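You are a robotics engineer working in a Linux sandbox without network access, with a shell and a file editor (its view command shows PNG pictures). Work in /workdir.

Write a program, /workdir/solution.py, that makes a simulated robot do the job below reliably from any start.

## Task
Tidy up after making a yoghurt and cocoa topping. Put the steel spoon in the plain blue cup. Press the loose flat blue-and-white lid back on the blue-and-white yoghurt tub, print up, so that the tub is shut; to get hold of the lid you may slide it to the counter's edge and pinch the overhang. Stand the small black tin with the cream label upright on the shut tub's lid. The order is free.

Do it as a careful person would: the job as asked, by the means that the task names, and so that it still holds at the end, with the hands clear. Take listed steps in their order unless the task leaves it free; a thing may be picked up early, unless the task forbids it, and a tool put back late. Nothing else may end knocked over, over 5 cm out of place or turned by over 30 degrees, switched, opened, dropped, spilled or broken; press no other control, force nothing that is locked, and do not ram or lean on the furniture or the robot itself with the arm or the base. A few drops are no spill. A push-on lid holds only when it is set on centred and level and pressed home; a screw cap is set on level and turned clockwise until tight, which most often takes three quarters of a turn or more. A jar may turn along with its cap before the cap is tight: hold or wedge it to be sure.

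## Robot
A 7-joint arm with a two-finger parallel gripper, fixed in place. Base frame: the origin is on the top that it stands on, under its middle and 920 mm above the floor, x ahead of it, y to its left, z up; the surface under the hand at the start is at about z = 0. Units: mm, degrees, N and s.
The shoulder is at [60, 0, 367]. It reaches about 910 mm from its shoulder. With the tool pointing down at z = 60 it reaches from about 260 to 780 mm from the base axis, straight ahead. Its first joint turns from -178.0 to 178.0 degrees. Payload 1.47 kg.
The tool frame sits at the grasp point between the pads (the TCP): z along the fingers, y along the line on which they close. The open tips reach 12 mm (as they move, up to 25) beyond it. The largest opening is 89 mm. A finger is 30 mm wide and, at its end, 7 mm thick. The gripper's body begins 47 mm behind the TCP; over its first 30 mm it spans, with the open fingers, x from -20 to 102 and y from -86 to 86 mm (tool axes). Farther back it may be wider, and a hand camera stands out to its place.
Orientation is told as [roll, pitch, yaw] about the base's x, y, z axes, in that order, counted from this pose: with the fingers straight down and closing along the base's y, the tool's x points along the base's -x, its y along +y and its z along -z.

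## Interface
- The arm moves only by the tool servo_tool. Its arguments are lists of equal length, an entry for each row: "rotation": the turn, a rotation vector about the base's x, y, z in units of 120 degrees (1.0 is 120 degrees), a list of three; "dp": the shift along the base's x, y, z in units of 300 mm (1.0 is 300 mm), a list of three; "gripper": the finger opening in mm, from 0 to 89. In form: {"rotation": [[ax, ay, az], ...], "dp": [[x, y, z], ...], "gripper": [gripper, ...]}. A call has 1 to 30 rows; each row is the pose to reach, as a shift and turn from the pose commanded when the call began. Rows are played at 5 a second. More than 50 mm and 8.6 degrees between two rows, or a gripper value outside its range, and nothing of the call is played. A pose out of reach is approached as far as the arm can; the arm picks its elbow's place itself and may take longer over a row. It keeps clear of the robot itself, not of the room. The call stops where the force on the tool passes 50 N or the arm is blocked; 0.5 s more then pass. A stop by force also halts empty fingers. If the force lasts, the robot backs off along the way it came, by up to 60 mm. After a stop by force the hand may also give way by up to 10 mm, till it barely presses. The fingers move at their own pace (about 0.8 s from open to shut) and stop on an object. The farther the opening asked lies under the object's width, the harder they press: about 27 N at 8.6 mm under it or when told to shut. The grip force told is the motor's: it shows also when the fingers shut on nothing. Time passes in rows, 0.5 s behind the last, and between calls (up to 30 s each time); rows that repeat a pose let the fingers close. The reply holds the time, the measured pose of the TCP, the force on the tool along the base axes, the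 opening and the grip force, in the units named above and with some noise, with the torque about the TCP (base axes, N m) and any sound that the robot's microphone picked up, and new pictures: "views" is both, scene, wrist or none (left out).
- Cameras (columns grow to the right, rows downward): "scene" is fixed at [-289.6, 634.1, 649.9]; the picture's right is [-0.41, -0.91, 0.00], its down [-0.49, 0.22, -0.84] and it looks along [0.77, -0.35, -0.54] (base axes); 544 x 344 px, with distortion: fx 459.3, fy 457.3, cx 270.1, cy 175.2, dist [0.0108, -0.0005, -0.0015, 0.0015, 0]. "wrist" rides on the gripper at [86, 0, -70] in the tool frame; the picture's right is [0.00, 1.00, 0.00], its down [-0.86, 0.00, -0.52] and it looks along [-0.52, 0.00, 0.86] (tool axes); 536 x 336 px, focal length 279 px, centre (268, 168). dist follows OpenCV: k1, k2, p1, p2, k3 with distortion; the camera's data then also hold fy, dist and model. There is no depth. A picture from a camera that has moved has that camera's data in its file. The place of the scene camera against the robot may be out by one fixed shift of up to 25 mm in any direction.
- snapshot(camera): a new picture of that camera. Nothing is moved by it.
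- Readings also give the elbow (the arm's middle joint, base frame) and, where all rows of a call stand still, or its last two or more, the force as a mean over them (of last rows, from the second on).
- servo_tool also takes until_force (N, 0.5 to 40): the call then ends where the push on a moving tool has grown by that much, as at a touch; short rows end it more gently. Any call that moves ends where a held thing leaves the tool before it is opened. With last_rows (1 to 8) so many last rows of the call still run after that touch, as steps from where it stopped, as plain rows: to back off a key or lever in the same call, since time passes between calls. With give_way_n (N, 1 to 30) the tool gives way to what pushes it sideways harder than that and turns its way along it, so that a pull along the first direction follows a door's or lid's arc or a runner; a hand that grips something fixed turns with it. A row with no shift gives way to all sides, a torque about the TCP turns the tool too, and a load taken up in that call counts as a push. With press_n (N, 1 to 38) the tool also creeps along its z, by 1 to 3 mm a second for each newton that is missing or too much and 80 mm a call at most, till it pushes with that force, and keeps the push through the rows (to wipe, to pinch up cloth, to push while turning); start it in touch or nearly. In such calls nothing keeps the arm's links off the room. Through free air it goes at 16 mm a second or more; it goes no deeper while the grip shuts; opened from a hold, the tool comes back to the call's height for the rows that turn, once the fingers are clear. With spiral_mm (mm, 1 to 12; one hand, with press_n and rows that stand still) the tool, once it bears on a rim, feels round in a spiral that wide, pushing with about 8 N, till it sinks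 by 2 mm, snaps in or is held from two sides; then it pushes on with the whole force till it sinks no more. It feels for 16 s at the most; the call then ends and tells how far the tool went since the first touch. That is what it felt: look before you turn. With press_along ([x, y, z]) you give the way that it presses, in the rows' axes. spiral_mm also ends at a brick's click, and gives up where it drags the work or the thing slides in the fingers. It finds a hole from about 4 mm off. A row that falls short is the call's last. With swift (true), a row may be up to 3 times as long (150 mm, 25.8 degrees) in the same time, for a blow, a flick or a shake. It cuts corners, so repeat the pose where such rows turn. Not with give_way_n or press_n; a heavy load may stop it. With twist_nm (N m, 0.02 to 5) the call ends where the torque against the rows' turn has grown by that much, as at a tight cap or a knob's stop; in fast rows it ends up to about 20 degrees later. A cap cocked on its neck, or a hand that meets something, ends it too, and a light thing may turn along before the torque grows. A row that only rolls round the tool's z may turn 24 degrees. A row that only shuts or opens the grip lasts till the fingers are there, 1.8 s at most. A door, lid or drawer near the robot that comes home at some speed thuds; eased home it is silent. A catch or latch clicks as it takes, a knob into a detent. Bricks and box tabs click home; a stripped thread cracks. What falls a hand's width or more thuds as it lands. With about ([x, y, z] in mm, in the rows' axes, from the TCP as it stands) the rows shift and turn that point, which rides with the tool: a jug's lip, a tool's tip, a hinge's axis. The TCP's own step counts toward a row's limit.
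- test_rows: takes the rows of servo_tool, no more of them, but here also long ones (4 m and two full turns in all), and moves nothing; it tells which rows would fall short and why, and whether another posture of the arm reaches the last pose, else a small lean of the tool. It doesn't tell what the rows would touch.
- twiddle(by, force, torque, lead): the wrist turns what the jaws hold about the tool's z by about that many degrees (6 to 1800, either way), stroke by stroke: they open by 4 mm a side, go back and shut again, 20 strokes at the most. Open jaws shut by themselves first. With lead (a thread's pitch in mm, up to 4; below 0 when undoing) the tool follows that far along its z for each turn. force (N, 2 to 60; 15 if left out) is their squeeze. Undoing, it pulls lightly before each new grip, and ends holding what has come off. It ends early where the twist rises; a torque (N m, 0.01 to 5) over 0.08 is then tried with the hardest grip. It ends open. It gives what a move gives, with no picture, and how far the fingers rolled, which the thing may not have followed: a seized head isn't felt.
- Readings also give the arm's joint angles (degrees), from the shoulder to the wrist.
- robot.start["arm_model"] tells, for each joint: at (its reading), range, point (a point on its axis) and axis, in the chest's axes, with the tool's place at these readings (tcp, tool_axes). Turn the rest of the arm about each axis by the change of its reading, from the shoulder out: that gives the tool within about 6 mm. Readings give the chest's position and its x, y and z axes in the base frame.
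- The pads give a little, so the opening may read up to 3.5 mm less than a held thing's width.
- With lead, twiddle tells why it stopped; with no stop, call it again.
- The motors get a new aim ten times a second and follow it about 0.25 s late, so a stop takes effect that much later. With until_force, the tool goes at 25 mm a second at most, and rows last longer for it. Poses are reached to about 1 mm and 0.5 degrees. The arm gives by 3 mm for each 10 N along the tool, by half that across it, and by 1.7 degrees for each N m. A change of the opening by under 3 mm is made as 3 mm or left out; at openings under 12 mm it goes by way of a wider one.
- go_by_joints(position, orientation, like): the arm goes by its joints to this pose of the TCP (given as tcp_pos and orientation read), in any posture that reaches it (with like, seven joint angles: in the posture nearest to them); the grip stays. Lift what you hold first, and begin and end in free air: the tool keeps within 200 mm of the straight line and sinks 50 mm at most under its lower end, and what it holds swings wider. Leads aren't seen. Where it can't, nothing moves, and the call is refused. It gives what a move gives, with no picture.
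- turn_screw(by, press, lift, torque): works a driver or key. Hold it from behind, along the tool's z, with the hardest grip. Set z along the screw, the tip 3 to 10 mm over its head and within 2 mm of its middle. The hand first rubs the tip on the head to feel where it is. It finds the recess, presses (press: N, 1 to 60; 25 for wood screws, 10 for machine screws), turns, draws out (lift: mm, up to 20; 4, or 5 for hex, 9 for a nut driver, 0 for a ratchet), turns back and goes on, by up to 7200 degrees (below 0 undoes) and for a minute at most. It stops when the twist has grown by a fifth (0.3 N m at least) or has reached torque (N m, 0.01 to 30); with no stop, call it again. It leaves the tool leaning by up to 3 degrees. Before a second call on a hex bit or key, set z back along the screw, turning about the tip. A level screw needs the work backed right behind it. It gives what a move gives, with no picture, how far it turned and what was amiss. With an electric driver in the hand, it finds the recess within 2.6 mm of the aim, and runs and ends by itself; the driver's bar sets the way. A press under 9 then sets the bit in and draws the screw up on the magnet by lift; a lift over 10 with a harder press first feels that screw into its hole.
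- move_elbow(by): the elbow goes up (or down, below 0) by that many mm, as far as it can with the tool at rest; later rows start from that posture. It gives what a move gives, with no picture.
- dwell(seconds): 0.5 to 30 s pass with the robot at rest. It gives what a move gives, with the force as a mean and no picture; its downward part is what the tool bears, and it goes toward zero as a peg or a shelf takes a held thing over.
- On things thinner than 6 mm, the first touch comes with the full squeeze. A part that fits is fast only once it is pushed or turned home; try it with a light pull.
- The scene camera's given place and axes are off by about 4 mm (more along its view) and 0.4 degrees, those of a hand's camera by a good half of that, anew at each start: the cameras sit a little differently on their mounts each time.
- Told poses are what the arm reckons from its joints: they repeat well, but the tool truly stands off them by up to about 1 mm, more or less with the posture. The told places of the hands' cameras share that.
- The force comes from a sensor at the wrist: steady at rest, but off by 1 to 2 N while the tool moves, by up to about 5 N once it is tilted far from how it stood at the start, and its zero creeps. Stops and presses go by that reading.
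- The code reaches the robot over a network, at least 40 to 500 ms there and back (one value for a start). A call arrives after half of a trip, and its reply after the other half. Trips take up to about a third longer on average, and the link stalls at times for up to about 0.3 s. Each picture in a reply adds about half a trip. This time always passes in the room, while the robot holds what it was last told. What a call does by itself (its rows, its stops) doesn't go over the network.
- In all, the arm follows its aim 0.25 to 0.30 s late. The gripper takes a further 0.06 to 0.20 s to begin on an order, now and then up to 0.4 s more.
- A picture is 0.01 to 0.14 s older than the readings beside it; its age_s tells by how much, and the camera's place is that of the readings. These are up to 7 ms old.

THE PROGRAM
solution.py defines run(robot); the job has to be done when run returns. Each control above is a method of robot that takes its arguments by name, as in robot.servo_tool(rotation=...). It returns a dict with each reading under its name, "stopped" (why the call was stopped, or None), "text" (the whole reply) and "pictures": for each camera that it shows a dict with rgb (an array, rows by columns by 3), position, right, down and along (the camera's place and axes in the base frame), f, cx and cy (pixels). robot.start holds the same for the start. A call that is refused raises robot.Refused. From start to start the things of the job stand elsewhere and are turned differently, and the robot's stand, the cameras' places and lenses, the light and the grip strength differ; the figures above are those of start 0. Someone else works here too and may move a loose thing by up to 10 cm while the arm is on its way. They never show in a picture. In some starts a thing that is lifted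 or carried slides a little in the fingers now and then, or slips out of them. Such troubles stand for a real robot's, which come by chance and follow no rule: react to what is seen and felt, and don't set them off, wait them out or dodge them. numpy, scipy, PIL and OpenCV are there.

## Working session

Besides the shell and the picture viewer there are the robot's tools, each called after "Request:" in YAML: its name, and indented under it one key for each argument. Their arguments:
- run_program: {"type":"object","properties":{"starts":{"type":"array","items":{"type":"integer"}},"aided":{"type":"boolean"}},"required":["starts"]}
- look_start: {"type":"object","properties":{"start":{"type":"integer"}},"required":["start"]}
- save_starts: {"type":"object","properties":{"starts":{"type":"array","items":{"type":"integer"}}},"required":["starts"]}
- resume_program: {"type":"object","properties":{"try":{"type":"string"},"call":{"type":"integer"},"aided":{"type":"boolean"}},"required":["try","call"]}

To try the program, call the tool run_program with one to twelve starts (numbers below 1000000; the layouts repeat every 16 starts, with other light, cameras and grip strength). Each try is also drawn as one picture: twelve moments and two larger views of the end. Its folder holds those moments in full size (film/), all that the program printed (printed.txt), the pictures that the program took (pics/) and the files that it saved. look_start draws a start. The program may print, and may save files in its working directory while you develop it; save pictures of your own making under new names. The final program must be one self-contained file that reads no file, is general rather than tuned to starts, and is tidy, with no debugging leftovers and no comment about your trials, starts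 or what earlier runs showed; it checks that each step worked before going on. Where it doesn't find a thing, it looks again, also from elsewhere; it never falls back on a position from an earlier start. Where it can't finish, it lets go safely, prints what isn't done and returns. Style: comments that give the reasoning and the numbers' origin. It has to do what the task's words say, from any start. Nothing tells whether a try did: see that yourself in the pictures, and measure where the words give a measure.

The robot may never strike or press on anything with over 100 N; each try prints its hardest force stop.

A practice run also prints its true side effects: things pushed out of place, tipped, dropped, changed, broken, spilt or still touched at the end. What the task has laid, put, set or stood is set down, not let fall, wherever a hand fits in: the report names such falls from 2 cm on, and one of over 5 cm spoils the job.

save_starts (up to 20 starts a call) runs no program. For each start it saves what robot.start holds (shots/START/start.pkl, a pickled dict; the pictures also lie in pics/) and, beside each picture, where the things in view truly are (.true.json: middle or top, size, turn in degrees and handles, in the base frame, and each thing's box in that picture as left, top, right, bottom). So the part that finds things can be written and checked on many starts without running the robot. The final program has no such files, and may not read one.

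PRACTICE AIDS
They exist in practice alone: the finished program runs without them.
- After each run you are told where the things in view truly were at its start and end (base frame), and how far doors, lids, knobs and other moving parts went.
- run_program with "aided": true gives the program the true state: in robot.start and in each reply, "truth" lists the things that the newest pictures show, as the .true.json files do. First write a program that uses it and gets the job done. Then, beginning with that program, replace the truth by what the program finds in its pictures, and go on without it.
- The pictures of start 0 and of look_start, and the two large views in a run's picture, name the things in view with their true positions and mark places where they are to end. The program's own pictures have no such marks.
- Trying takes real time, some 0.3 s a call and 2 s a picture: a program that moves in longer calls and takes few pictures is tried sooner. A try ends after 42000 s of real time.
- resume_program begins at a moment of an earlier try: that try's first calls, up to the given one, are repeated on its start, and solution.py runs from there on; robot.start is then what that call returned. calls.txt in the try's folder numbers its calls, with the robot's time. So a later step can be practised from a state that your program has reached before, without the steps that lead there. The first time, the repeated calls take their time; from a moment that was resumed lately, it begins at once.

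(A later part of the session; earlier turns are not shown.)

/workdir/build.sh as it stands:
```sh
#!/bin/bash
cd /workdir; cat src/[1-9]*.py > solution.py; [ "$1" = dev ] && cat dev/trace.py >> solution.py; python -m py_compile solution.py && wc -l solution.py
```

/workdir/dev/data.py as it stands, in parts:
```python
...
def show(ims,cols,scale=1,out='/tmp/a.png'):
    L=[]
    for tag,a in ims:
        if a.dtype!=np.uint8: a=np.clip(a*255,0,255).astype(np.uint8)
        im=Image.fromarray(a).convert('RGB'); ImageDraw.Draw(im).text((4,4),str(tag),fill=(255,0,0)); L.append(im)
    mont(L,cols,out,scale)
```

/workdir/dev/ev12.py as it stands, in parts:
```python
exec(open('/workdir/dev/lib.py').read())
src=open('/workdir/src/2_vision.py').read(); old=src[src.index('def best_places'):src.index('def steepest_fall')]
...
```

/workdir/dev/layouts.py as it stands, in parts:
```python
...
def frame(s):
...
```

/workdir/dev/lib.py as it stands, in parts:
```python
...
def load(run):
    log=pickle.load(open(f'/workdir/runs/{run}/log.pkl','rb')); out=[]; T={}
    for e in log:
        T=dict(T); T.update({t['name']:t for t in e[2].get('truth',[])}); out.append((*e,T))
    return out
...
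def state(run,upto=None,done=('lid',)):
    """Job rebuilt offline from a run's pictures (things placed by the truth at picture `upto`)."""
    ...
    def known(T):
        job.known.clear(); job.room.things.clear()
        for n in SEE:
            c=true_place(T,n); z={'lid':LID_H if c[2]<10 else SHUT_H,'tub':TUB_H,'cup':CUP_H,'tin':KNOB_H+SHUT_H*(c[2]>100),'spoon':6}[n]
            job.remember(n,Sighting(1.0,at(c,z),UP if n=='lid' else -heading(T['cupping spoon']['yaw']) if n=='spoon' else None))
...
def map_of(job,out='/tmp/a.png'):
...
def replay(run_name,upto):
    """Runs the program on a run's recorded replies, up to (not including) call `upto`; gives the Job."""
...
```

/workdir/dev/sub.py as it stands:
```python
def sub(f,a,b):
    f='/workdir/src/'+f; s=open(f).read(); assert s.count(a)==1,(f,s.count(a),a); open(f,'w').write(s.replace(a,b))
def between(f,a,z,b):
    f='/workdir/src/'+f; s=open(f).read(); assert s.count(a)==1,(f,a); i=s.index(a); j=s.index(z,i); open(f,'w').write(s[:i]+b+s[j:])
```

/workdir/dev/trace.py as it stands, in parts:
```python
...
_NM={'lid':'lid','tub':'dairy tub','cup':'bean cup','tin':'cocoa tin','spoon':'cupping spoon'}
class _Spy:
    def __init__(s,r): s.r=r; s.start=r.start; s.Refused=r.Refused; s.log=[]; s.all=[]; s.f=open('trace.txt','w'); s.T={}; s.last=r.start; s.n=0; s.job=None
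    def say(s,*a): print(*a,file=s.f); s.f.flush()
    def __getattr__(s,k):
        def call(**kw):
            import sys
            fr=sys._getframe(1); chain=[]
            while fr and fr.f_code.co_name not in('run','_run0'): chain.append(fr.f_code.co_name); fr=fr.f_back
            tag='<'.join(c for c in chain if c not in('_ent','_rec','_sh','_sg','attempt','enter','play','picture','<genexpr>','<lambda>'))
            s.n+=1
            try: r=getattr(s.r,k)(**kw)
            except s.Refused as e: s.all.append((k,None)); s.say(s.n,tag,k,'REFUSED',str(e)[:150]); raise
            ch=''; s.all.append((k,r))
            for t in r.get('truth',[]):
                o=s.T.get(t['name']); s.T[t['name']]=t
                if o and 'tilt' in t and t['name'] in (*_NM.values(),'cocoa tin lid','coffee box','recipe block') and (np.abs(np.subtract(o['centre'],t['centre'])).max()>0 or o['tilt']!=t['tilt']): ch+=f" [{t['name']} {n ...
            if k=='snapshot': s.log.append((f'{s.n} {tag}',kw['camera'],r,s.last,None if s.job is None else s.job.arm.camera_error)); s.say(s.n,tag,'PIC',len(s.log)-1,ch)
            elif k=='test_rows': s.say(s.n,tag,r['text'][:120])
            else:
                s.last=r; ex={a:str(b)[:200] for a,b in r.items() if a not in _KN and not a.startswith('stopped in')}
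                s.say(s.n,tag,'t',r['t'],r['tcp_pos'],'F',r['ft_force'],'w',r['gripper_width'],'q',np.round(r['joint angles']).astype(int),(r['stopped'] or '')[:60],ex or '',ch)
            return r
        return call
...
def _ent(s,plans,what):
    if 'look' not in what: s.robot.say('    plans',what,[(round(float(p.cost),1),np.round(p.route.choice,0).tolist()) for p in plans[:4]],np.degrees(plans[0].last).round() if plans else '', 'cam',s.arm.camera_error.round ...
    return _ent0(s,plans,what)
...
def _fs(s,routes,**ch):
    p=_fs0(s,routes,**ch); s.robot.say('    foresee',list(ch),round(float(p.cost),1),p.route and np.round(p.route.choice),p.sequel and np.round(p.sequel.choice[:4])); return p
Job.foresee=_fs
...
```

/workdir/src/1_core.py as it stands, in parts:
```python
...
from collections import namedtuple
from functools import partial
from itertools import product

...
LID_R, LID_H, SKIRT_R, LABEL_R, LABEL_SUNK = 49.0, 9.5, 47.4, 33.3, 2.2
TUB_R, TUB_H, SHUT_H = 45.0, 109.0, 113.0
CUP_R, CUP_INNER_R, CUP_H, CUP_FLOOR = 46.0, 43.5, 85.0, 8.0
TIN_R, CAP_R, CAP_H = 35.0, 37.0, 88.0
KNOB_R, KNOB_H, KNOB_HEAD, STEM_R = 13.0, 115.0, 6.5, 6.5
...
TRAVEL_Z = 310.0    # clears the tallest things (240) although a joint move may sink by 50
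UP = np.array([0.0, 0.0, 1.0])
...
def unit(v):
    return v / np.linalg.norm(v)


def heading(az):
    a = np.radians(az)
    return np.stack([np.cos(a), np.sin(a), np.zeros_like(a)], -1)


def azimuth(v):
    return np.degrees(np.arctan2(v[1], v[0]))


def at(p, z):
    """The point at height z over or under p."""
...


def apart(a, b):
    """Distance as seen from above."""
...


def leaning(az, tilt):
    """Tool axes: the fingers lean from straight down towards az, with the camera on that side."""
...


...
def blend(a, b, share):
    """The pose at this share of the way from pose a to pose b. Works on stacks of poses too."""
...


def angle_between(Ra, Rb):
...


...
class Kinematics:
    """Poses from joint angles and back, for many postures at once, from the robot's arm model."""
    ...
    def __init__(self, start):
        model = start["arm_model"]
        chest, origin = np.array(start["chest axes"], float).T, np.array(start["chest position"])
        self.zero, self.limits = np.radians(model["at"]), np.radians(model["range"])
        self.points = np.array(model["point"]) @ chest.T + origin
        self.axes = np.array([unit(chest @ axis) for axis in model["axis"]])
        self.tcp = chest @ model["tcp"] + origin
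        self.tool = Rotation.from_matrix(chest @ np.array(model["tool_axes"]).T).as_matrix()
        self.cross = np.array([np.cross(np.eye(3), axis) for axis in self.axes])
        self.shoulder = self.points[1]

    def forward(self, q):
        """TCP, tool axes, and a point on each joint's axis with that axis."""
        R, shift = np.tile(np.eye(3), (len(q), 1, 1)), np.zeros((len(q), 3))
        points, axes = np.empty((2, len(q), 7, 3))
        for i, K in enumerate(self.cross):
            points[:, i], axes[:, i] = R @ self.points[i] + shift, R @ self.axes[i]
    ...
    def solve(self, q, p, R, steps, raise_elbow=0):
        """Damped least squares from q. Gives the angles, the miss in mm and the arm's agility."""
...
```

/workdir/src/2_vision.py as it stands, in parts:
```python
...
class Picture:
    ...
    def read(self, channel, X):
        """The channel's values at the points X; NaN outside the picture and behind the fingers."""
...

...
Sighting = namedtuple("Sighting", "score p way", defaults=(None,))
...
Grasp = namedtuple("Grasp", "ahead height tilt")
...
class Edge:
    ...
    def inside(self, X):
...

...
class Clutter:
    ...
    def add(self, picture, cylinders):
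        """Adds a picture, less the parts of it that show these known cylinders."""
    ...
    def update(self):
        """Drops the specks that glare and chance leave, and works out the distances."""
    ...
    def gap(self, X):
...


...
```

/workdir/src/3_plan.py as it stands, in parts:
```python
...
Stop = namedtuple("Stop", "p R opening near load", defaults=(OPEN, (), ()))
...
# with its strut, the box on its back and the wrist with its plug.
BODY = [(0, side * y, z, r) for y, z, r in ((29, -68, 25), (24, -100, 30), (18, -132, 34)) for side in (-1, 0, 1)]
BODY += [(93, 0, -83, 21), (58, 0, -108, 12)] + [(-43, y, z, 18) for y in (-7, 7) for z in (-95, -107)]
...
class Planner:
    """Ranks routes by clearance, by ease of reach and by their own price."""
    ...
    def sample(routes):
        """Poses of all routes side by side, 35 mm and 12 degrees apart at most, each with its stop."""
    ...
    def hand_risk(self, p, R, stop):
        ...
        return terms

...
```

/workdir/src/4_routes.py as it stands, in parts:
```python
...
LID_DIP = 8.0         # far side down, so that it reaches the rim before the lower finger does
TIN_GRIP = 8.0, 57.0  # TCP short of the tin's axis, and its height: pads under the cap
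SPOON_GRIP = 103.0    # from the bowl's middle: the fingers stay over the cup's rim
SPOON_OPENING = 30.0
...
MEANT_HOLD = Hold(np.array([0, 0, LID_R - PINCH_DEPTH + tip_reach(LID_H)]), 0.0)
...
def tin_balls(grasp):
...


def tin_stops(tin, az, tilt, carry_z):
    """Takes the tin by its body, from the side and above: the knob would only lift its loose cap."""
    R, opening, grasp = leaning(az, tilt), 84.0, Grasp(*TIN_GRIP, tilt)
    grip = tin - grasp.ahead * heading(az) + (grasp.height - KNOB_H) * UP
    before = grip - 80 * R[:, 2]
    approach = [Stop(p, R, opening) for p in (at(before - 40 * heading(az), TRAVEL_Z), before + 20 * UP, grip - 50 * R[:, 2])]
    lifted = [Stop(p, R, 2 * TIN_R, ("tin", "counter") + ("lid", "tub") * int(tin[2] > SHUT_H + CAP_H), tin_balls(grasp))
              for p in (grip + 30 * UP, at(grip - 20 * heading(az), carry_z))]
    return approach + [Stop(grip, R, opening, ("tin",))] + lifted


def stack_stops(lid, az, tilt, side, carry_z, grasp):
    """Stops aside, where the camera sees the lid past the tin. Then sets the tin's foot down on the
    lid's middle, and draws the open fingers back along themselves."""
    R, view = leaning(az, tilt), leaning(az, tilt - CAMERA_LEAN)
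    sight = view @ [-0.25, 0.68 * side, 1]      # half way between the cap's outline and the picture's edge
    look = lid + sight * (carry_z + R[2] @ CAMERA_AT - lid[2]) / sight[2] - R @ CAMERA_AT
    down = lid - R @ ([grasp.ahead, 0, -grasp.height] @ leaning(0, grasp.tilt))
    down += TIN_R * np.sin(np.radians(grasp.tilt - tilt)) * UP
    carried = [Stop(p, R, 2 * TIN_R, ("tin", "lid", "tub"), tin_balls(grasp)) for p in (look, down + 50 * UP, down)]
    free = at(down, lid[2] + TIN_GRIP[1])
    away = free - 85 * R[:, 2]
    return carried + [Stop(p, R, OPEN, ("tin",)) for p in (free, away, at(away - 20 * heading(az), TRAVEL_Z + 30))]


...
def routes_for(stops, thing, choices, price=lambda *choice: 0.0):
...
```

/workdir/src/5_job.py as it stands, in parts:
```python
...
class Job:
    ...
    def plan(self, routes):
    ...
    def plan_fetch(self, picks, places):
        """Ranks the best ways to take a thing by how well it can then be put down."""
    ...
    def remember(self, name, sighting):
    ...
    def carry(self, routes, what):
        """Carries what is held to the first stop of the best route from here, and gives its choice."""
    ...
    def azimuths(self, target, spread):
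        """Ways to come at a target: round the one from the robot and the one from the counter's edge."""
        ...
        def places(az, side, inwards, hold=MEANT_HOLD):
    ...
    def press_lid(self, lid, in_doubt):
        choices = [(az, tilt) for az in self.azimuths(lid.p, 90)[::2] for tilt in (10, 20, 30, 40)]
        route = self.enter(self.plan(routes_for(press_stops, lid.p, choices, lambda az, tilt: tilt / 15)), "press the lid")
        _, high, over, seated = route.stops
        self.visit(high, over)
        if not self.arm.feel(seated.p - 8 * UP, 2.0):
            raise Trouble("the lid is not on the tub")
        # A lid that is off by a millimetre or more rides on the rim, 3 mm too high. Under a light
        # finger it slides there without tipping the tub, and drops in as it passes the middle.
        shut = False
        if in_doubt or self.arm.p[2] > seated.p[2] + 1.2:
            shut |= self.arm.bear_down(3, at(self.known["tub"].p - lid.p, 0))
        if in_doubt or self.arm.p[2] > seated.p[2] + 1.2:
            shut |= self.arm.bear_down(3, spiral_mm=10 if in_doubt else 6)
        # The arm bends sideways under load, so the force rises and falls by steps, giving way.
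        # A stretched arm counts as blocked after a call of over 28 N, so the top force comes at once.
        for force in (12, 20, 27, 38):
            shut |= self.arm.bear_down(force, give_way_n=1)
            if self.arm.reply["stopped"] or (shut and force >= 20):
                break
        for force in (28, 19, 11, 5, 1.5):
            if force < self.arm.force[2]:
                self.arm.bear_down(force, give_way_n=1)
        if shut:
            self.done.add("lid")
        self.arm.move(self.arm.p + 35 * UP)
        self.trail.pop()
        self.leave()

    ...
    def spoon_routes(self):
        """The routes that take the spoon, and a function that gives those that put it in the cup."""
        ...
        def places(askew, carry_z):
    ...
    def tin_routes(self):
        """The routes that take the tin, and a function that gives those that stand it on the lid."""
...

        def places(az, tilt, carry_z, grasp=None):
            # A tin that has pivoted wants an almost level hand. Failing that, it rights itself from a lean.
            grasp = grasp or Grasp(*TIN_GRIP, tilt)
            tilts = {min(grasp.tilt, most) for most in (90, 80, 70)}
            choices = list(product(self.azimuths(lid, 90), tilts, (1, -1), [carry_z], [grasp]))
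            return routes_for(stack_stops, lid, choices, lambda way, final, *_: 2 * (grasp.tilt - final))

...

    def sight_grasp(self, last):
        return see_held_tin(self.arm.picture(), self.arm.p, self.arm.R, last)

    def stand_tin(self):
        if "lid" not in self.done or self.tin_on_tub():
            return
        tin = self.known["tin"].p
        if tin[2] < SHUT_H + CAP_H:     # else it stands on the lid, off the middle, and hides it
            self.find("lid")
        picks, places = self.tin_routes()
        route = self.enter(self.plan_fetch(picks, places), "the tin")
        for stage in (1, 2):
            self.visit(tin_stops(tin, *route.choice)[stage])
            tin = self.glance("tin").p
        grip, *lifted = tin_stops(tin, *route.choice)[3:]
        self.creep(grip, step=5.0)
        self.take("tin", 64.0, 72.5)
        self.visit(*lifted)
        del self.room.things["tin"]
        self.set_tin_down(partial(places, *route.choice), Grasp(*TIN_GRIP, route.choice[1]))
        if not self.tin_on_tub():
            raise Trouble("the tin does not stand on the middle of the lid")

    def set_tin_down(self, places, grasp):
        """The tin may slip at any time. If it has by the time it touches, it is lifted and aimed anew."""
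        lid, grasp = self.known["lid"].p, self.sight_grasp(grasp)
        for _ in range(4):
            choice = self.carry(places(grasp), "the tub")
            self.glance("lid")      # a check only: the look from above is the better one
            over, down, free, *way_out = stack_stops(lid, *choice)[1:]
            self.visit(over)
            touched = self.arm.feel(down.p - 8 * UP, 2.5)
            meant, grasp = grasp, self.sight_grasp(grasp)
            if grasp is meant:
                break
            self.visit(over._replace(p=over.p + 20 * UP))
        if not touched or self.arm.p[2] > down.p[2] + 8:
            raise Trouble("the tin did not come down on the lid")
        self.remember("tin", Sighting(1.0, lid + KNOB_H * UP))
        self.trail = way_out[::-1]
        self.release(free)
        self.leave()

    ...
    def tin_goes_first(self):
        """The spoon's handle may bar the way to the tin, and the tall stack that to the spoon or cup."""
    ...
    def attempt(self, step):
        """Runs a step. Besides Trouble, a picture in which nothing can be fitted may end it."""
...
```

```bash
cd /workdir && cat dev/layouts.py | head -40; python - <<'E'
exec(open('dev/lib.py').read())
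s=pickle.load(open('/workdir/shots/8/start.pkl','rb')); K=Kinematics(s); print(np.degrees(K.limits).round())
sw=np.tile(K.zero,(200,1)); sw[:,3]=np.linspace(*K.limits[3],200); d=np.linalg.norm(K.forward(sw)[2][:,5]-K.shoulder,axis=1); print(np.degrees(sw[d.argmax(),3]),d.max())
import json
for S in range(16):
    s=pickle.load(open(f'/workdir/shots/{S}/start.pkl','rb'))
    T={}
    for f in glob.glob(f'/workdir/shots/{S}/pics/*.true.json'):
        j=json.load(open(f)); 
        for t in (j if isinstance(j,list) else j.get('things',j.get('truth',[]))): T[t['name']]=t
    if S==0: print(list(T))
E
```

```text
import json,pickle,numpy as np,cv2
def load(s):
    st=pickle.load(open(f'/workdir/shots/{s}/start.pkl','rb')); T={}
    for c in ['scene','wrist']:
        for t in json.load(open(f'/workdir/shots/{s}/pics/000_{c}.true.json'))['things']: T[t['name']]=t
    return st,T
def frame(s):
    st,T=load(s)
    a=np.radians(T['lid']['yaw']+90); Rm=np.array([[np.cos(a),np.sin(a)],[-np.sin(a),np.cos(a)]])
    if 'coffee box' in T: b=np.array(T['coffee box']['centre'][:2])
    else:
        P=st['pictures']['scene']; h=cv2.cvtColor(P['rgb'],cv2.COLOR_RGB2HSV)
        m=((h[...,0]>7)&(h[...,0]<22)&(h[...,1]>140)&(h[...,2]>100)).astype(np.uint8)
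        n,l,stt,c=cv2.connectedComponentsWithStats(m); k=1+np.argmax(stt[1:,4]); u,v=c[k]
        d=P['along']+P['right']*(u-P['cx'])/P['f']+P['down']*(v-P['cy'])/P['f']
        b=(P['position']+d*(95-P['position'][2])/d[2])[:2]
    off=np.array([330,0])-[(Rm@T['lid']['centre'][:2])[0],0]; off[1]=302-(Rm@b)[1]
    return T,Rm,off,b
if __name__=='__main__':
    im=np.full((4*400,4*420,3),255,np.uint8)
    for s in range(16):
        T,Rm,off,b=frame(s); f=lambda p:Rm@np.array(p[:2])+off
        print(s,'base',f([0,0]).round(),'boxx',f(b)[0].round(),*[f"{n.split()[-1]} {f(T[n]['centre']).round()}" for n in['lid','dairy tub','cocoa tin','bean cup','cupping spoon']], T['cupping spoon']['yaw']-T['lid']['yaw']-90)
        o=np.array([(s%4)*420,(s//4)*400]); k=0.3
        px=lambda p:tuple(int(x) for x in o+np.array([(950-p[1])*k,(950-p[0])*k]))
        cv2.line(im,px([260,950]),px([260,150]),(0,0,0)); 
        for n,r,c in[('lid',49,(255,0,0)),('dairy tub',45,(255,150,0)),('cocoa tin',37,(0,0,0)),('bean cup',45,(0,150,0))]: cv2.circle(im,px(f(T[n]['centre'])),int(r*k),c,2)
        y=np.radians(T['cupping spoon']['yaw']); c=np.array(T['cupping spoon']['centre'][:2]); d=np.array([np.cos(y),np.sin(y)])
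        cv2.line(im,px(f(c-86*d)),px(f(c+86*d)),(120,120,120),2); cv2.circle(im,px(f(c+68*d)),5,(120,120,120),-1)
        cv2.circle(im,px(f([0,0])),8,(0,0,255),1); cv2.circle(im,px(f([60,0])),19,(0,0,255),2)
        cv2.circle(im,px([614,99]),27,(90,90,90),-1); cv2.rectangle(im,px([719,252]),px([781,352]),(0,140,255),-1); cv2.rectangle(im,px([725,660]),px([775,800]),(200,200,200),-1)
        cv2.putText(im,str(s),tuple(o+[5,20]),0,0.7,(0,0,0),2); cv2.rectangle(im,tuple(o),tuple(o+[420,400]),(0,0,0))
    cv2.imwrite('/tmp/a.png',cv2.resize(im,None,fx=.8,fy=.8,interpolation=cv2.INTER_AREA))
[[-175.  175.]
 [-116.  118.]
 [-175.  175.]
 [  -3.  181.]
 [-175.  175.]
 [ -95.  178.]
 [-175.  175.]]
22.889447236180903 648.9087834516021
['cupping spoon', 'bean cup', 'dairy tub', 'cocoa tin', 'lid', 'kettle lid', 'kettle', 'cocoa tin lid', 'coffee box', 'kettle base']
```

```bash
cd /workdir && cp -r src dev/src_bak2 && python - <<'E'
exec(open('dev/sub.py').read())
sub('3_plan.py','((29, -68, 25),','((29, -71, 25),')
sub('1_core.py','''        self.shoulder = self.points[1]
''','''        self.shoulder = self.points[1]
        # The elbow is kept from going past the angle at which the arm is straight.
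        sweep = np.tile(self.zero, (100, 1))
        sweep[:, 3] = np.linspace(*self.limits[3], 100)
        wrists = self.forward(sweep)[2][:, 5]
        self.limits[3, 0] = sweep[np.linalg.norm(wrists - self.shoulder, axis=1).argmax(), 3]
''')
sub('4_routes.py','''TIN_GRIP = 8.0, 57.0  # TCP short of the tin's axis, and its height: pads under the cap
''','''TIN_GRIP = 57.0       # over its foot: above its middle, with the pads under the cap
''')
between('4_routes.py','def tin_stops','def stack_stops','''def tin_stops(tin, az, grasp, carry_z):
    """Takes the tin by its body, from the side and above: the knob would only lift its loose cap."""
    R, opening = leaning(az, grasp.tilt), 84.0
    grip = tin - grasp.ahead * heading(az) + (grasp.height - KNOB_H) * UP
    before = grip - 80 * R[:, 2]
    approach = [Stop(p, R, opening) for p in (at(before - 40 * heading(az), TRAVEL_Z), before + 20 * UP, grip - 50 * R[:, 2])]
    lifted = [Stop(p, R, 2 * TIN_R, ("tin", "counter") + ("lid", "tub") * int(tin[2] > SHUT_H + CAP_H), tin_balls(grasp))
              for p in (grip + 30 * UP, at(grip - 20 * heading(az), carry_z))]
    return approach + [Stop(grip, R, opening, ("tin",))] + lifted


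''')
sub('4_routes.py','lid[2] + TIN_GRIP[1]','lid[2] + TIN_GRIP')
between('5_job.py','        def places(az, tilt, carry_z, grasp=None):','    def sight_grasp','''        def places(az, grasp, carry_z):
            # A tin that has pivoted wants an almost level hand. Failing that, it rights itself from a lean.
            tilts = {min(grasp.tilt, most) for most in (90, 80, 70)}
            choices = list(product(self.azimuths(lid, 90), tilts, (1, -1), [carry_z], [grasp]))
            return routes_for(stack_stops, lid, choices, lambda way, final, *_: 2 * (grasp.tilt - final))

        def price(az, grasp, carry_z):
            return 3 * (grasp.ahead - 8) + abs(grasp.tilt - 54) / 6 + carry_z / 50

        # The arm reaches farthest at a tilt of 54. If that is not enough, the tin is taken nearer the tips.
        grasps = [Grasp(8, TIN_GRIP, tilt) for tilt in (36, 45, 54, 60, 66)]
        grasps += [Grasp(ahead, TIN_GRIP, tilt) for ahead in (13, 18) for tilt in (48, 54)]
        return routes_for(tin_stops, tin, list(product(self.azimuths(tin, 70), grasps, (245, 290))), price), places

''')
sub('5_job.py','''        self.set_tin_down(partial(places, *route.choice), Grasp(*TIN_GRIP, route.choice[1]))
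''','''        self.set_tin_down(places, *route.choice)
''')
sub('5_job.py','def set_tin_down(self, places, grasp):','def set_tin_down(self, places, az, grasp, carry_z):')
sub('5_job.py','self.carry(places(grasp), "the tub")','self.carry(places(az, grasp, carry_z), "the tub")')
sub('1_core.py','from functools import partial\n','')
sub('5_job.py','for tilt in (10, 20, 30, 40)]','for tilt in (10, 20, 30, 40, 50)]')
s=open('dev/trace.py').read()
s=s.replace("np.round(p.route.choice,0).tolist()","_fl(p.route.choice)").replace("np.round(p.route.choice),","_fl(p.route.choice),")
s=s.replace("class _Spy:","_fl=lambda c:np.round(np.hstack(c)).tolist() if len(c) else []\nclass _Spy:")
open('dev/trace.py','w').write(s)
E
grep -n "partial\|TIN_GRIP" src/*.py; cat > /tmp/t.py <<E
exec(open('/workdir/dev/lib.py').read())
import time
job=replay('069_start72',104); t0=job.known['tin']; print(t0.p)
for d in (-60,-20,-3,0,4,8,12,16):
    job.remember('tin',t0._replace(p=t0.p+[d,0,0])); t=time.time()
    print(d,[(round(p.cost),np.hstack(p.route.choice).round().tolist()) for p in job.plan_fetch(*job.tin_routes())[:3]],round(time.time()-t,1))
E
python /tmp/t.py
```

```text
src/4_routes.py:6:TIN_GRIP = 57.0       # over its foot: above its middle, with the pads under the cap
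src/4_routes.py:110:    free = at(down, lid[2] + TIN_GRIP)
src/5_job.py:471:        grasps = [Grasp(8, TIN_GRIP, tilt) for tilt in (36, 45, 54, 60, 66)]
src/5_job.py:472:        grasps += [Grasp(ahead, TIN_GRIP, tilt) for ahead in (13, 18) for tilt in (48, 54)]
[922.38855557 -10.90769212 115.        ]
-60 [(38, [17.0, 8.0, 57.0, 36.0, 245.0]), (38, [17.0, 8.0, 57.0, 36.0, 245.0]), (39, [17.0, 8.0, 57.0, 36.0, 245.0])] 1.6
-20 [(41, [7.0, 8.0, 57.0, 45.0, 245.0]), (41, [7.0, 8.0, 57.0, 45.0, 245.0]), (43, [17.0, 8.0, 57.0, 60.0, 245.0])] 1.7
-3 [(57, [7.0, 13.0, 57.0, 54.0, 245.0]), (57, [7.0, 13.0, 57.0, 48.0, 245.0]), (57, [-3.0, 13.0, 57.0, 48.0, 245.0])] 1.7
0 [(62, [7.0, 13.0, 57.0, 54.0, 245.0]), (64, [7.0, 13.0, 57.0, 54.0, 290.0]), (65, [7.0, 18.0, 57.0, 48.0, 245.0])] 1.9
4 [(72, [7.0, 18.0, 57.0, 54.0, 245.0]), (73, [-3.0, 18.0, 57.0, 48.0, 245.0]), (73, [7.0, 18.0, 57.0, 54.0, 290.0])] 1.7
8 [(99, [7.0, 18.0, 57.0, 54.0, 245.0]), (100, [7.0, 18.0, 57.0, 54.0, 290.0]), (110, [-3.0, 18.0, 57.0, 54.0, 245.0])] 1.8
12 [] 0.8
16 [] 0.9
```

```bash
cd /workdir && python dev/layouts.py; python - <<'E'
import sys; sys.path.insert(0,'dev')
from layouts import *
for s in range(16):
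    st,T=load(s); print(s,*[f"{n.split()[-1]} {np.hypot(T[n]['centre'][0],T[n]['centre'][1]):.0f}/{np.hypot(T[n]['centre'][0]-60,T[n]['centre'][1]):.0f}" for n in['lid','dairy tub','cocoa tin','bean cup','cupping spoon']],T['lid']['yaw'],st['chest position'])
E
```

```text
0 base [0. 0.] boxx 750.0 lid [330. 532.] tub [487. 679.] tin [606. 583.] cup [405. 171.] spoon [341. 403.] 175.0
1 base [ 0. -1.] boxx 750.0 lid [330. 532.] tub [470. 504.] tin [750. 418.] cup [612. 501.] spoon [422. 370.] 27.0
2 base [  0. -84.] boxx 744.0 lid [330. 553.] tub [475. 647.] tin [615. 533.] cup [614. 384.] spoon [320. 362.] -309.0
3 base [ -0. -16.] boxx 750.0 lid [330. 543.] tub [426. 717.] tin [726. 517.] cup [465. 360.] spoon [322. 384.] -72.0
4 base [  0. -14.] boxx 764.0 lid [330. 524.] tub [479. 622.] tin [518. 454.] cup [596. 328.] spoon [329. 358.] -141.0
5 base [  0. -28.] boxx 748.0 lid [330. 513.] tub [438. 670.] tin [722. 422.] cup [403. 315.] spoon [548. 440.] 175.0
6 base [ 0. -2.] boxx 765.0 lid [330. 531.] tub [430. 739.] tin [580. 422.] cup [455. 464.] spoon [318. 354.] 86.0
7 base [ 0. 68.] boxx 740.0 lid [330. 539.] tub [421. 724.] tin [786. 487.] cup [538. 471.] spoon [370. 399.] -90.0
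8 base [   0. -117.] boxx 747.0 lid [330. 515.] tub [358. 674.] tin [658. 525.] cup [475. 411.] spoon [302. 313.] 137.0
9 base [ -0. -36.] boxx 745.0 lid [330. 532.] tub [329. 678.] tin [705. 518.] cup [621. 319.] spoon [363. 326.] 48.0
10 base [-42. -61.] boxx 773.0 lid [330. 538.] tub [459. 605.] tin [624. 550.] cup [497. 404.] spoon [340. 350.] 124.0
11 base [400. 967.] boxx 753.0 lid [330. 540.] tub [474. 612.] tin [617. 507.] cup [436. 153.] spoon [370. 400.] -90.0
12 base [400. 935.] boxx 750.0 lid [330. 533.] tub [396. 663.] tin [738. 594.] cup [575. 404.] spoon [346. 384.] 45.0
13 base [ 0. 65.] boxx 747.0 lid [330. 534.] tub [448. 722.] tin [747. 496.] cup [547. 424.] spoon [370. 394.] -90.0
14 base [  -0. -112.] boxx 740.0 lid [330. 542.] tub [406. 665.] tin [630. 287.] cup [516. 469.] spoon [408. 344.] 100.0
15 base [ 29. -64.] boxx 773.0 lid [330. 536.] tub [462. 478.] tin [763. 427.] cup [595. 329.] spoon [385. 338.] 185.0
0 lid 626/597 tub 836/802 tin 841/799 cup 440/385 spoon 528/491 -90.0 [0.0, 0.1, 367.1]
1 lid 627/597 tub 690/650 tin 859/807 cup 792/746 spoon 562/518 -90.0 [0.1, 0.0, 366.9]
2 lid 717/665 tub 872/822 tin 871/830 cup 772/737 spoon 549/501 180.0 [0.1, 0.1, 367.0]
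3 lid 650/592 tub 848/790 tin 900/841 cup 598/539 spoon 514/454 -135.0 [0.0, 0.1, 367.1]
4 lid 631/602 tub 796/762 tin 698/655 cup 687/636 spoon 497/459 -90.0 [-0.1, -0.1, 367.0]
5 lid 634/605 tub 824/794 tin 851/800 cup 529/485 spoon 721/676 -90.0 [0.1, 0.1, 367.0]
6 lid 627/597 tub 857/828 tin 718/671 cup 651/611 spoon 477/440 -90.0 [-0.0, 0.0, 366.9]
7 lid 575/543 tub 779/749 tin 891/838 cup 672/625 spoon 496/453 -90.0 [0.1, 0.1, 367.1]
8 lid 713/656 tub 868/812 tin 919/859 cup 710/650 spoon 526/467 -135.0 [0.1, 0.1, 367.2]
9 lid 657/599 tub 787/731 tin 896/837 cup 715/657 spoon 513/453 -135.0 [-0.0, -0.1, 366.9]
10 lid 706/647 tub 833/774 tin 904/844 cup 712/652 spoon 561/501 -135.0 [0.0, -0.1, 367.0]
11 lid 433/374 tub 363/304 tin 509/455 cup 815/755 spoon 568/508 0.0 [0.2, 0.1, 366.9]
12 lid 408/377 tub 272/234 tin 480/420 cup 559/506 spoon 554/518 -45.0 [-0.1, -0.1, 367.0]
13 lid 573/541 tub 795/763 tin 862/811 cup 654/605 spoon 495/452 -90.0 [-0.0, -0.0, 367.0]
14 lid 733/676 tub 877/820 tin 746/688 cup 777/717 spoon 612/552 -135.0 [-0.0, 0.1, 366.9]
15 lid 671/615 tub 693/634 tin 883/824 cup 689/630 spoon 537/477 -135.0 [0.1, -0.1, 367.0]
```

View /tmp/a.png

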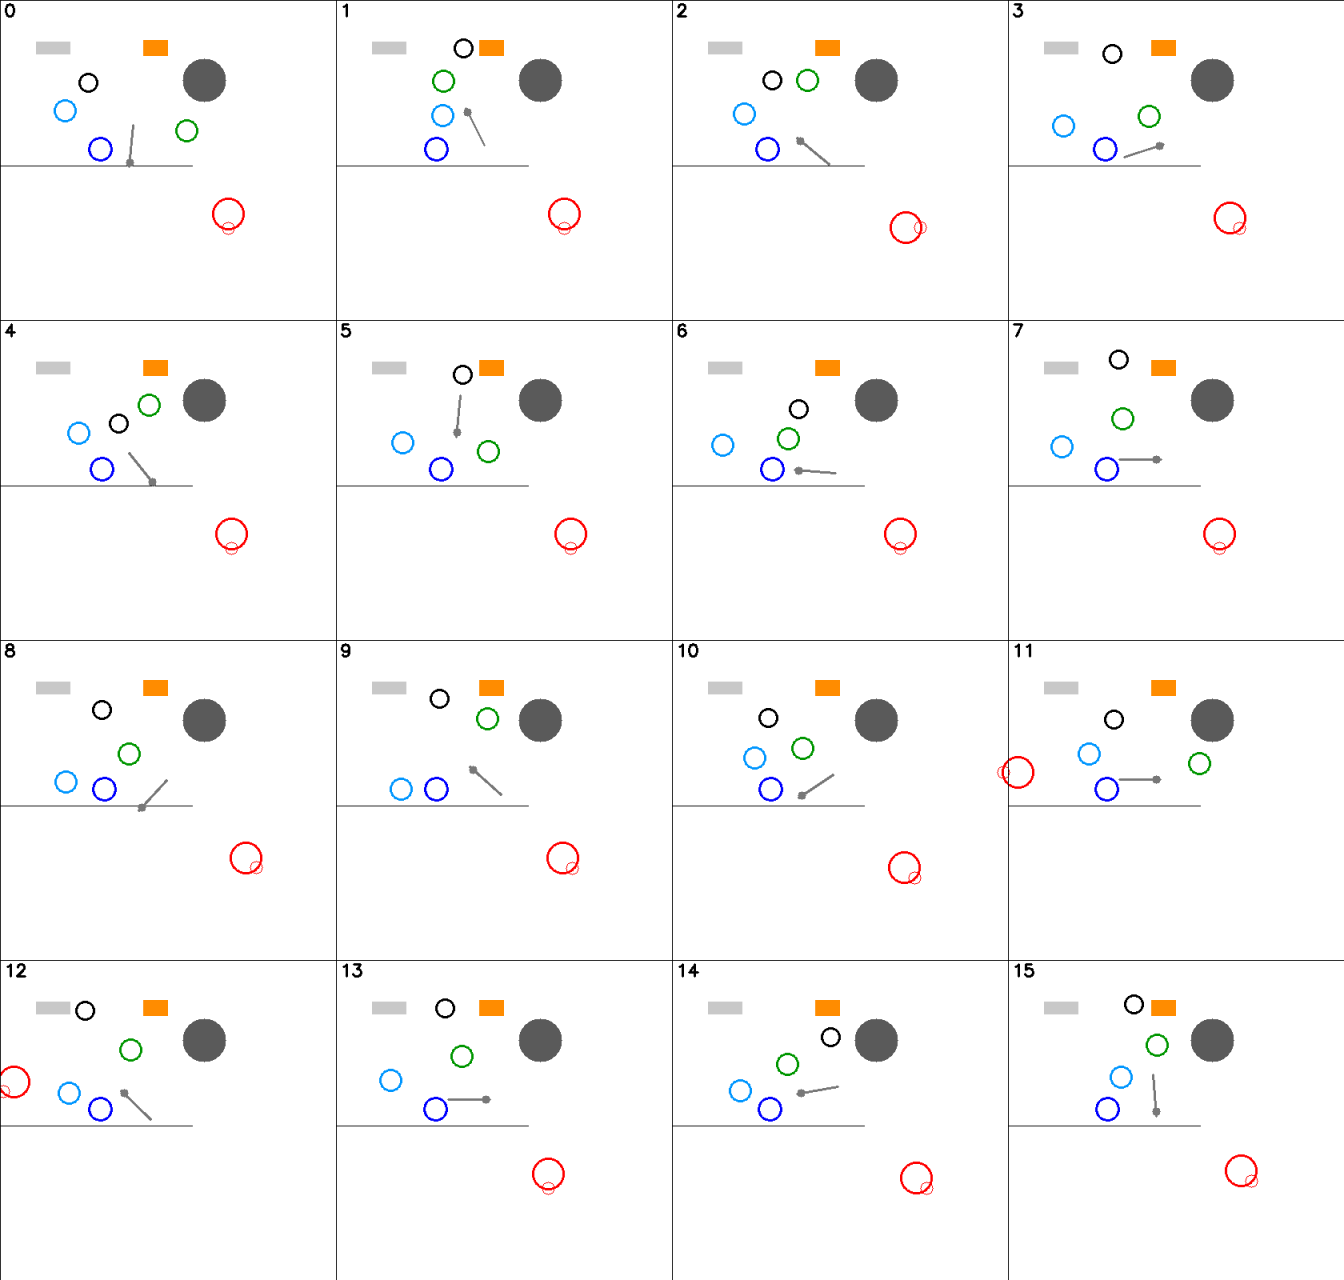

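```bash
cd /workdir && cat > dev/mc.py <<'E'
exec(open('/workdir/dev/lib.py').read())
import copy,time
from dev.layouts import frame
FR={s:frame(s) for s in range(16)}
NM={'lid':'lid','tub':'dairy tub','cup':'bean cup','tin':'cocoa tin','spoon':'cupping spoon'}
POOL={n:np.array([FR[s][1]@FR[s][0][NM[n]]['centre'][:2]+FR[s][2] for s in range(16)]) for n in NM}
class FArm:
    def __init__(s,a,kin): s.p,s.R,s.q,s.kin=a.p,a.R,a.q,kin; s.opening=s.width=89; s.reply={'stopped':None}; s.force=np.zeros(3)
    def jump(s,p,R,q): s.p,s.R,s.q=p,R,q; return True
    def move(s,p,R=None,step=0):
        a,b=(s.p,s.R),(p,s.R if R is None else R); n=int(max(np.linalg.norm(p-s.p)/30,angle_between(a[1],b[1])/10))+1
        for i in range(n):
            x,r=blend(a,b,(i+1)/n); s.q=s.kin.solve(s.q[None],x[None],r[None],5)[0][0]
        s.p,s.R=b
    def feel(s,p,force,step=0): s.move(p); return force<2.6
    def grip(s,o): s.opening=o
    def weigh(s): return 0
    def ease(s,u): pass
    def bear_down(s,*a,**k): return True
    def can_follow(s,st): return True
    def picture(s): return None
class Dry(Job):
    def find(s,n): return s.known[n]
    glance=find
    def sight_hold(s,p): return MEANT_HOLD
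    def check_tub(s,p): pass
    def sight_grasp(s,g): return g
    def take(s,n,a,b): s.taken_at=s.trail[-1]; s.took=n; s.taken_width=s.arm.width=a+1
    def enter(s,plans,what): s.out.append((what.split()[0 if what[0]=='p' else 1],plans[0].cost if plans else np.inf,np.hstack(plans[0].route.choice).round().tolist() if plans else None)); return Job.enter(s,plans,what)
    def spoon_in_cup(s):
        if s.took!='spoon': return False
        s.remember('cup',s.known['cup']._replace(way=unit(at(s.arm.R[:,2],0)))); s.room.things.pop('spoon',None); s.done.add('spoon'); s.took=None; return True
    def look_over(s): pass
def draw(rng,S,base):
    T,Rm,off,_=FR[S]; back=lambda c:Rm.T@(c-off); cl=base.room.clutter
    while True:
        P={'lid':np.array(T['lid']['centre'][:2])}
        for n in('tub','cup','tin','spoon'): P[n]=back(POOL[n][rng.integers(16)]+rng.normal(0,25,2))
        P={n:at(p,0) for n,p in P.items()}; way=heading(rng.uniform(0,360)); pts=P['spoon']+np.linspace(-86,86,9)[:,None]*way
        R=['lid','tub','cup','tin']; sh=base.kinematics.shoulder
        if min(apart(P[a],P[b]) for a in R for b in R if a<b)<130: continue
        if min(np.linalg.norm(pts-P[a],axis=1).min() for a in R)<72: continue
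        if any(apart(P[n],sh)>m or apart(P[n],sh)<230 for n,m in(('tin',862),('tub',835),('cup',770),('spoon',690))): continue
        if min(base.room.edge.inside(P[n]) for n in R)<65 or base.room.edge.inside(pts).min()<-10: continue
        if min(cl.gap(P[n][None]+30*UP)[0] for n in R)<55 or cl.gap(pts+5*UP).min()<25: continue
        return P,way
def make(base,P,way):
    j=Dry.__new__(Dry); j.__dict__.update(base.__dict__); j.room=copy.copy(base.room); j.room.things={}; j.room.bumps=[]; j.planner=Planner(j.kinematics,j.room)
    j.known={}; j.done=set(); j.missed={}; j.trail=[]; j.out=[]; j.took=None; j.arm=FArm(base.arm,j.kinematics)
    for n,z in(('lid',LID_H),('tub',TUB_H),('cup',CUP_H),('tin',KNOB_H)): j.remember(n,Sighting(1.,at(P[n],z),UP if n=='lid' else None))
    j.remember('spoon',Sighting(1.,at(P['spoon']-67*way,6),way)); return j
def dry(j):
    for _ in range(2):
        steps=[('spoon',j.stow_spoon),('tin',j.stand_tin)]
        if 'lid' not in j.done: j.attempt(j.shut_tub)
        for n,st in steps[::-1] if j.tin_goes_first() else steps:
            if n not in j.done: j.attempt(st)
RUNS={S:(f'067_start{64+S}' if S<8 else f'068_start{64+S}') for S in range(16)}
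BASE={}
def case(seed):
    S=seed%16
    if S not in BASE: BASE[S]=state(RUNS[S],27,done=()); BASE[S].L=[(*[None]*5,BASE[S].L[-1][5])]
    return make(BASE[S],*draw(np.random.default_rng(seed),S,BASE[S]))
if __name__=='__main__':
    for seed in eval(sys.argv[1]):
        j=case(seed); dry(j); print('CASE',seed,'ok' if len(j.done)==3 else 'FAIL',' '.join(f'{n}:{c:.0f}' for n,c,_ in j.out),flush=True)
E
export OMP_NUM_THREADS=1 OPENBLAS_NUM_THREADS=1; (timeout 560 python dev/mc.py "[s+16*k for s in range(0,16,2) for k in range(8)]" > /tmp/mc0.txt 2>&1 &) ; timeout 560 python dev/mc.py "[s+16*k for s in range(1,16,2) for k in range(8)]" > /tmp/mc1.txt 2>&1; cat /tmp/mc0.txt /tmp/mc1.txt
```

```text
CASE 0 ok push:4 pinch:15 press:7 spoon:38 tin:31
CASE 16 ok push:6 pinch:14 press:5 spoon:47 tin:57
CASE 32 ok push:9 pinch:14 press:5 spoon:50 tin:70
CASE 48 ok push:9 pinch:15 press:5 spoon:46 tin:58
CASE 64 ok push:9 pinch:15 press:5 spoon:43 tin:31
CASE 80 ok push:26 pinch:17 press:5 spoon:44 tin:35
CASE 96 ok push:4 pinch:15 press:7 spoon:51 tin:34
CASE 112 ok push:5 pinch:15 press:7 spoon:41 tin:29
CASE 2 ok push:13 pinch:17 press:7 spoon:48 tin:81
stow_spoon: there is no clear way to the spoon
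stow_spoon: there is no clear way to the spoon
CASE 18 FAIL push:10 pinch:16 press:6 tin:32 spoon:inf spoon:inf
CASE 34 ok push:13 pinch:17 press:7 spoon:69 tin:32
CASE 50 ok push:8 pinch:16 press:6 spoon:38 tin:37
CASE 66 ok push:24 pinch:16 press:6 spoon:41 tin:30
CASE 82 ok push:26 pinch:17 press:6 spoon:40 tin:35
CASE 98 ok push:12 pinch:17 press:7 spoon:42 tin:33
CASE 114 ok push:9 pinch:15 press:5 tin:63 spoon:56
CASE 4 ok push:7 pinch:15 press:7 spoon:51 tin:35
stow_spoon: there is no clear way to the spoon
stow_spoon: there is no clear way to the spoon
CASE 20 FAIL push:10 pinch:16 press:6 tin:29 spoon:inf spoon:inf
CASE 36 ok push:8 pinch:15 press:5 tin:41 spoon:58
CASE 52 ok push:11 pinch:14 press:4 spoon:39 tin:57
CASE 68 ok push:4 pinch:15 press:7 spoon:40 tin:28
CASE 84 ok push:9 pinch:15 press:5 spoon:41 tin:40
CASE 100 ok push:5 pinch:15 press:5 tin:78 spoon:40
CASE 116 ok push:25 pinch:19 press:5 spoon:63 tin:30
CASE 6 ok push:4 pinch:15 press:7 spoon:45 tin:81
CASE 22 ok push:5 pinch:15 press:5 spoon:42 tin:31
CASE 38 ok push:5 pinch:15 press:6 spoon:80 tin:29
CASE 54 ok push:8 pinch:15 press:5 spoon:39 tin:30
CASE 70 ok push:14 pinch:15 press:6 tin:34 spoon:67
stow_spoon: there is no clear way to the spoon
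stow_spoon: there is no clear way to the spoon
CASE 86 FAIL push:17 pinch:14 press:4 tin:38 spoon:inf spoon:inf
CASE 102 ok push:7 pinch:14 press:5 spoon:44 tin:45
CASE 118 ok push:11 pinch:14 press:4 spoon:40 tin:47
CASE 8 ok push:9 pinch:17 press:7 spoon:43 tin:33
CASE 24 ok push:9 pinch:16 press:6 spoon:58 tin:37
CASE 40 ok push:13 pinch:17 press:7 spoon:48 tin:40
CASE 56 ok push:6 pinch:16 press:6 spoon:47 tin:29
CASE 72 ok push:7 pinch:16 press:7 spoon:44 tin:31
CASE 88 ok push:15 pinch:18 press:6 spoon:36 tin:29
CASE 104 ok push:6 pinch:17 press:7 spoon:40 tin:31
CASE 120 ok push:15 pinch:17 press:7 spoon:89 tin:37
CASE 10 ok push:10 pinch:15 press:4 spoon:42 tin:68
CASE 26 ok push:10 pinch:16 press:6 tin:28 spoon:57
CASE 42 ok push:9 pinch:15 press:7 spoon:48 tin:45
CASE 58 ok push:9 pinch:16 press:6 tin:54 spoon:37
CASE 74 ok push:8 pinch:15 press:7 spoon:49 tin:31
CASE 90 ok push:18 pinch:15 press:5 tin:78 spoon:38
CASE 106 ok push:12 pinch:15 press:5 tin:58 spoon:37
CASE 122 ok push:20 pinch:15 press:5 spoon:41 tin:36
CASE 12 ok push:13 pinch:21 press:8 spoon:38 tin:39
CASE 28 ok push:20 pinch:23 press:9 spoon:86 tin:43
CASE 44 ok push:8 pinch:21 press:8 spoon:54 tin:39
CASE 60 ok push:23 pinch:23 press:9 spoon:42 tin:43
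CASE 1 ok push:12 pinch:15 press:7 tin:38 spoon:38
CASE 17 ok push:8 pinch:15 press:5 tin:65 spoon:39
CASE 33 ok push:6 pinch:15 press:5 spoon:41 tin:27
CASE 49 ok push:5 pinch:15 press:6 spoon:38 tin:31
CASE 65 ok push:6 pinch:15 press:7 spoon:38 tin:28
CASE 81 ok push:7 pinch:15 press:5 spoon:71 tin:30
CASE 97 ok push:6 pinch:15 press:6 spoon:42 tin:35
CASE 113 ok push:5 pinch:15 press:6 spoon:57 tin:36
stow_spoon: there is no clear way to the spoon
stow_spoon: there is no clear way to the spoon
CASE 3 FAIL push:16 pinch:14 press:4 tin:50 spoon:inf spoon:inf
CASE 19 ok push:7 pinch:14 press:5 spoon:51 tin:37
CASE 35 ok push:6 pinch:14 press:5 spoon:67 tin:42
CASE 51 ok push:6 pinch:14 press:5 tin:50 spoon:52
CASE 67 ok push:4 pinch:15 press:7 spoon:40 tin:31
CASE 83 ok push:5 pinch:14 press:5 spoon:41 tin:29
CASE 99 ok push:6 pinch:14 press:5 spoon:67 tin:51
CASE 115 ok push:5 pinch:14 press:5 spoon:57 tin:29
CASE 5 ok push:5 pinch:15 press:6 spoon:38 tin:34
CASE 21 ok push:8 pinch:15 press:5 spoon:42 tin:31
CASE 37 ok push:5 pinch:15 press:6 spoon:39 tin:32
CASE 53 ok push:10 pinch:15 press:5 spoon:41 tin:32
CASE 69 ok push:5 pinch:15 press:6 spoon:44 tin:56
CASE 85 ok push:20 pinch:15 press:5 spoon:39 tin:32
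CASE 101 ok push:12 pinch:14 press:5 spoon:39 tin:61
CASE 117 ok push:7 pinch:18 press:5 tin:57 spoon:37
CASE 7 ok push:10 pinch:14 press:4 spoon:43 tin:32
CASE 23 ok push:7 pinch:15 press:5 spoon:115 tin:49
CASE 39 ok push:8 pinch:14 press:4 spoon:43 tin:34
CASE 55 ok push:5 pinch:15 press:6 spoon:38 tin:36
CASE 71 ok push:6 pinch:15 press:6 spoon:43 tin:39
CASE 87 ok push:7 pinch:14 press:4 spoon:43 tin:28
CASE 103 ok push:6 pinch:14 press:4 spoon:43 tin:49
CASE 119 ok push:4 pinch:14 press:5 spoon:38 tin:30
CASE 9 ok push:5 pinch:15 press:6 spoon:86 tin:40
CASE 25 ok push:5 pinch:15 press:6 spoon:53 tin:40
CASE 41 ok push:7 pinch:14 press:5 spoon:39 tin:40
CASE 57 ok push:21 pinch:15 press:4 spoon:42 tin:28
CASE 73 ok push:5 pinch:15 press:7 spoon:41 tin:28
CASE 89 ok push:14 pinch:15 press:5 tin:44 spoon:44
CASE 105 ok push:5 pinch:15 press:7 spoon:41 tin:42
stow_spoon: there is no clear way to the spoon
stow_spoon: there is no clear way to the spoon
CASE 121 FAIL push:8 pinch:14 press:5 tin:41 spoon:inf spoon:inf
CASE 11 ok push:8 pinch:18 press:8 spoon:44 tin:40
CASE 27 ok push:8 pinch:18 press:8 tin:42 spoon:37
CASE 43 ok push:10 pinch:18 press:7 spoon:42 tin:38
CASE 59 ok push:14 pinch:18 press:9 spoon:46 tin:66
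stow_spoon: there is no clear way to the spoon
stow_spoon: there is no clear way to the spoon
CASE 75 FAIL push:11 pinch:18 press:7 tin:41 spoon:inf spoon:inf
CASE 91 ok push:12 pinch:18 press:8 spoon:45 tin:38
CASE 107 ok push:21 pinch:20 press:6 spoon:42 tin:48
stow_spoon: there is no clear way to the spoon
stow_spoon: there is no clear way to the spoon
CASE 123 FAIL push:8 pinch:18 press:7 tin:40 spoon:inf spoon:inf
CASE 13 ok push:5 pinch:14 press:6 spoon:167 tin:30
CASE 29 ok push:7 pinch:14 press:4 tin:33 spoon:39
CASE 45 ok push:18 pinch:14 press:4 spoon:320 tin:29
CASE 61 ok push:6 pinch:15 press:6 spoon:43 tin:28
```

```bash
cd /workdir; cat > /tmp/t.py <<'E'
import sys; sys.argv=['x']
src=open('/workdir/dev/mc.py').read().split("if __name__")[0]; exec(src)
ims=[]
for seed in (18,20,86,3,121,75,123,13,45,23):
    j=case(seed); j.attempt(j.shut_tub); map_of(j,'/tmp/m.png'); ims.append((seed,np.array(Image.open('/tmp/m.png'))[:,150:900]))
    picks,places=j.spoon_routes(); print('CASE',seed,'picks',[(round(p.cost),p.route.choice) for p in j.plan(picks)[:2]], 'spoon',j.known['spoon'].p.round(),round(azimuth(j.known['spoon'].way)))
    P=j.planner; S=P.sample(picks); T=[P.hand_risk(*s) for s in S]
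    for i in (0,2,4): print('   ',picks[i].choice,{n:(round(float(max(t[n][i] for t in T)),1),int(np.argmax([t[n][i] for t in T]))) for n in T[0] if max(t[n][i] for t in T)>3},len(S))
show(ims,3,0.6)
E
export OMP_NUM_THREADS=1; timeout 560 python /tmp/t.py
```

```text
CASE 18 picks [(20, (0, 260)), (20, (-6, 260))] spoon [ 487. -421.    6.] 124
    (0, 260) {} 20
    (-6, 260) {} 20
    (6, 260) {} 20
CASE 20 picks [] spoon [327. 304.   6.] 93
    (0, 260) {'cup': (inf, 9)} 20
    (-6, 260) {'cup': (inf, 9)} 20
    (6, 260) {'cup': (inf, 9)} 20
CASE 86 picks [] spoon [311. 299.   6.] 53
    (0, 260) {'tub': (inf, 9), 'lid': (inf, 9)} 20
    (-6, 260) {'tub': (inf, 10), 'lid': (inf, 9)} 20
    (6, 260) {'tub': (inf, 10), 'lid': (inf, 9)} 20
CASE 3 picks [] spoon [446.  77.   6.] -25
    (0, 260) {'tub': (inf, 10), 'lid': (inf, 9)} 20
    (-6, 260) {'tub': (inf, 10), 'lid': (inf, 9)} 20
    (6, 260) {'tub': (inf, 9), 'lid': (inf, 9)} 20
CASE 121 picks [] spoon [564.  70.   6.] -79
    (0, 260) {'cup': (inf, 9)} 20
    (-6, 260) {'cup': (inf, 9)} 20
    (6, 260) {'cup': (inf, 9)} 20
CASE 75 picks [] spoon [644. -43.   6.] 149
    (0, 260) {'cup': (inf, 9)} 20
    (-6, 260) {'cup': (inf, 9)} 20
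    (6, 260) {'cup': (inf, 9)} 20
CASE 123 picks [] spoon [644. -42.   6.] 60
    (0, 260) {'cup': (inf, 10), 'clutter': (20.4, 8)} 20
    (-6, 260) {'cup': (inf, 10), 'clutter': (22.3, 8)} 20
    (6, 260) {'cup': (inf, 10), 'clutter': (16.5, 8)} 20
CASE 13 picks [(18, (0, 260)), (19, (-6, 260))] spoon [513. 330.   6.] -163
    (0, 260) {'tin': (5.0, 11)} 20
    (-6, 260) {} 20
    (6, 260) {'tin': (14.7, 11)} 20
CASE 45 picks [(29, (-6, 260)), (31, (-6, 330))] spoon [370. 379.   6.] -134
    (0, 260) {} 20
    (-6, 260) {} 20
    (6, 260) {} 20
CASE 23 picks [(9, (0, 260)), (11, (0, 330))] spoon [448. 313.   6.] 149
    (0, 260) {} 20
    (-6, 260) {} 20
    (6, 260) {} 20
```

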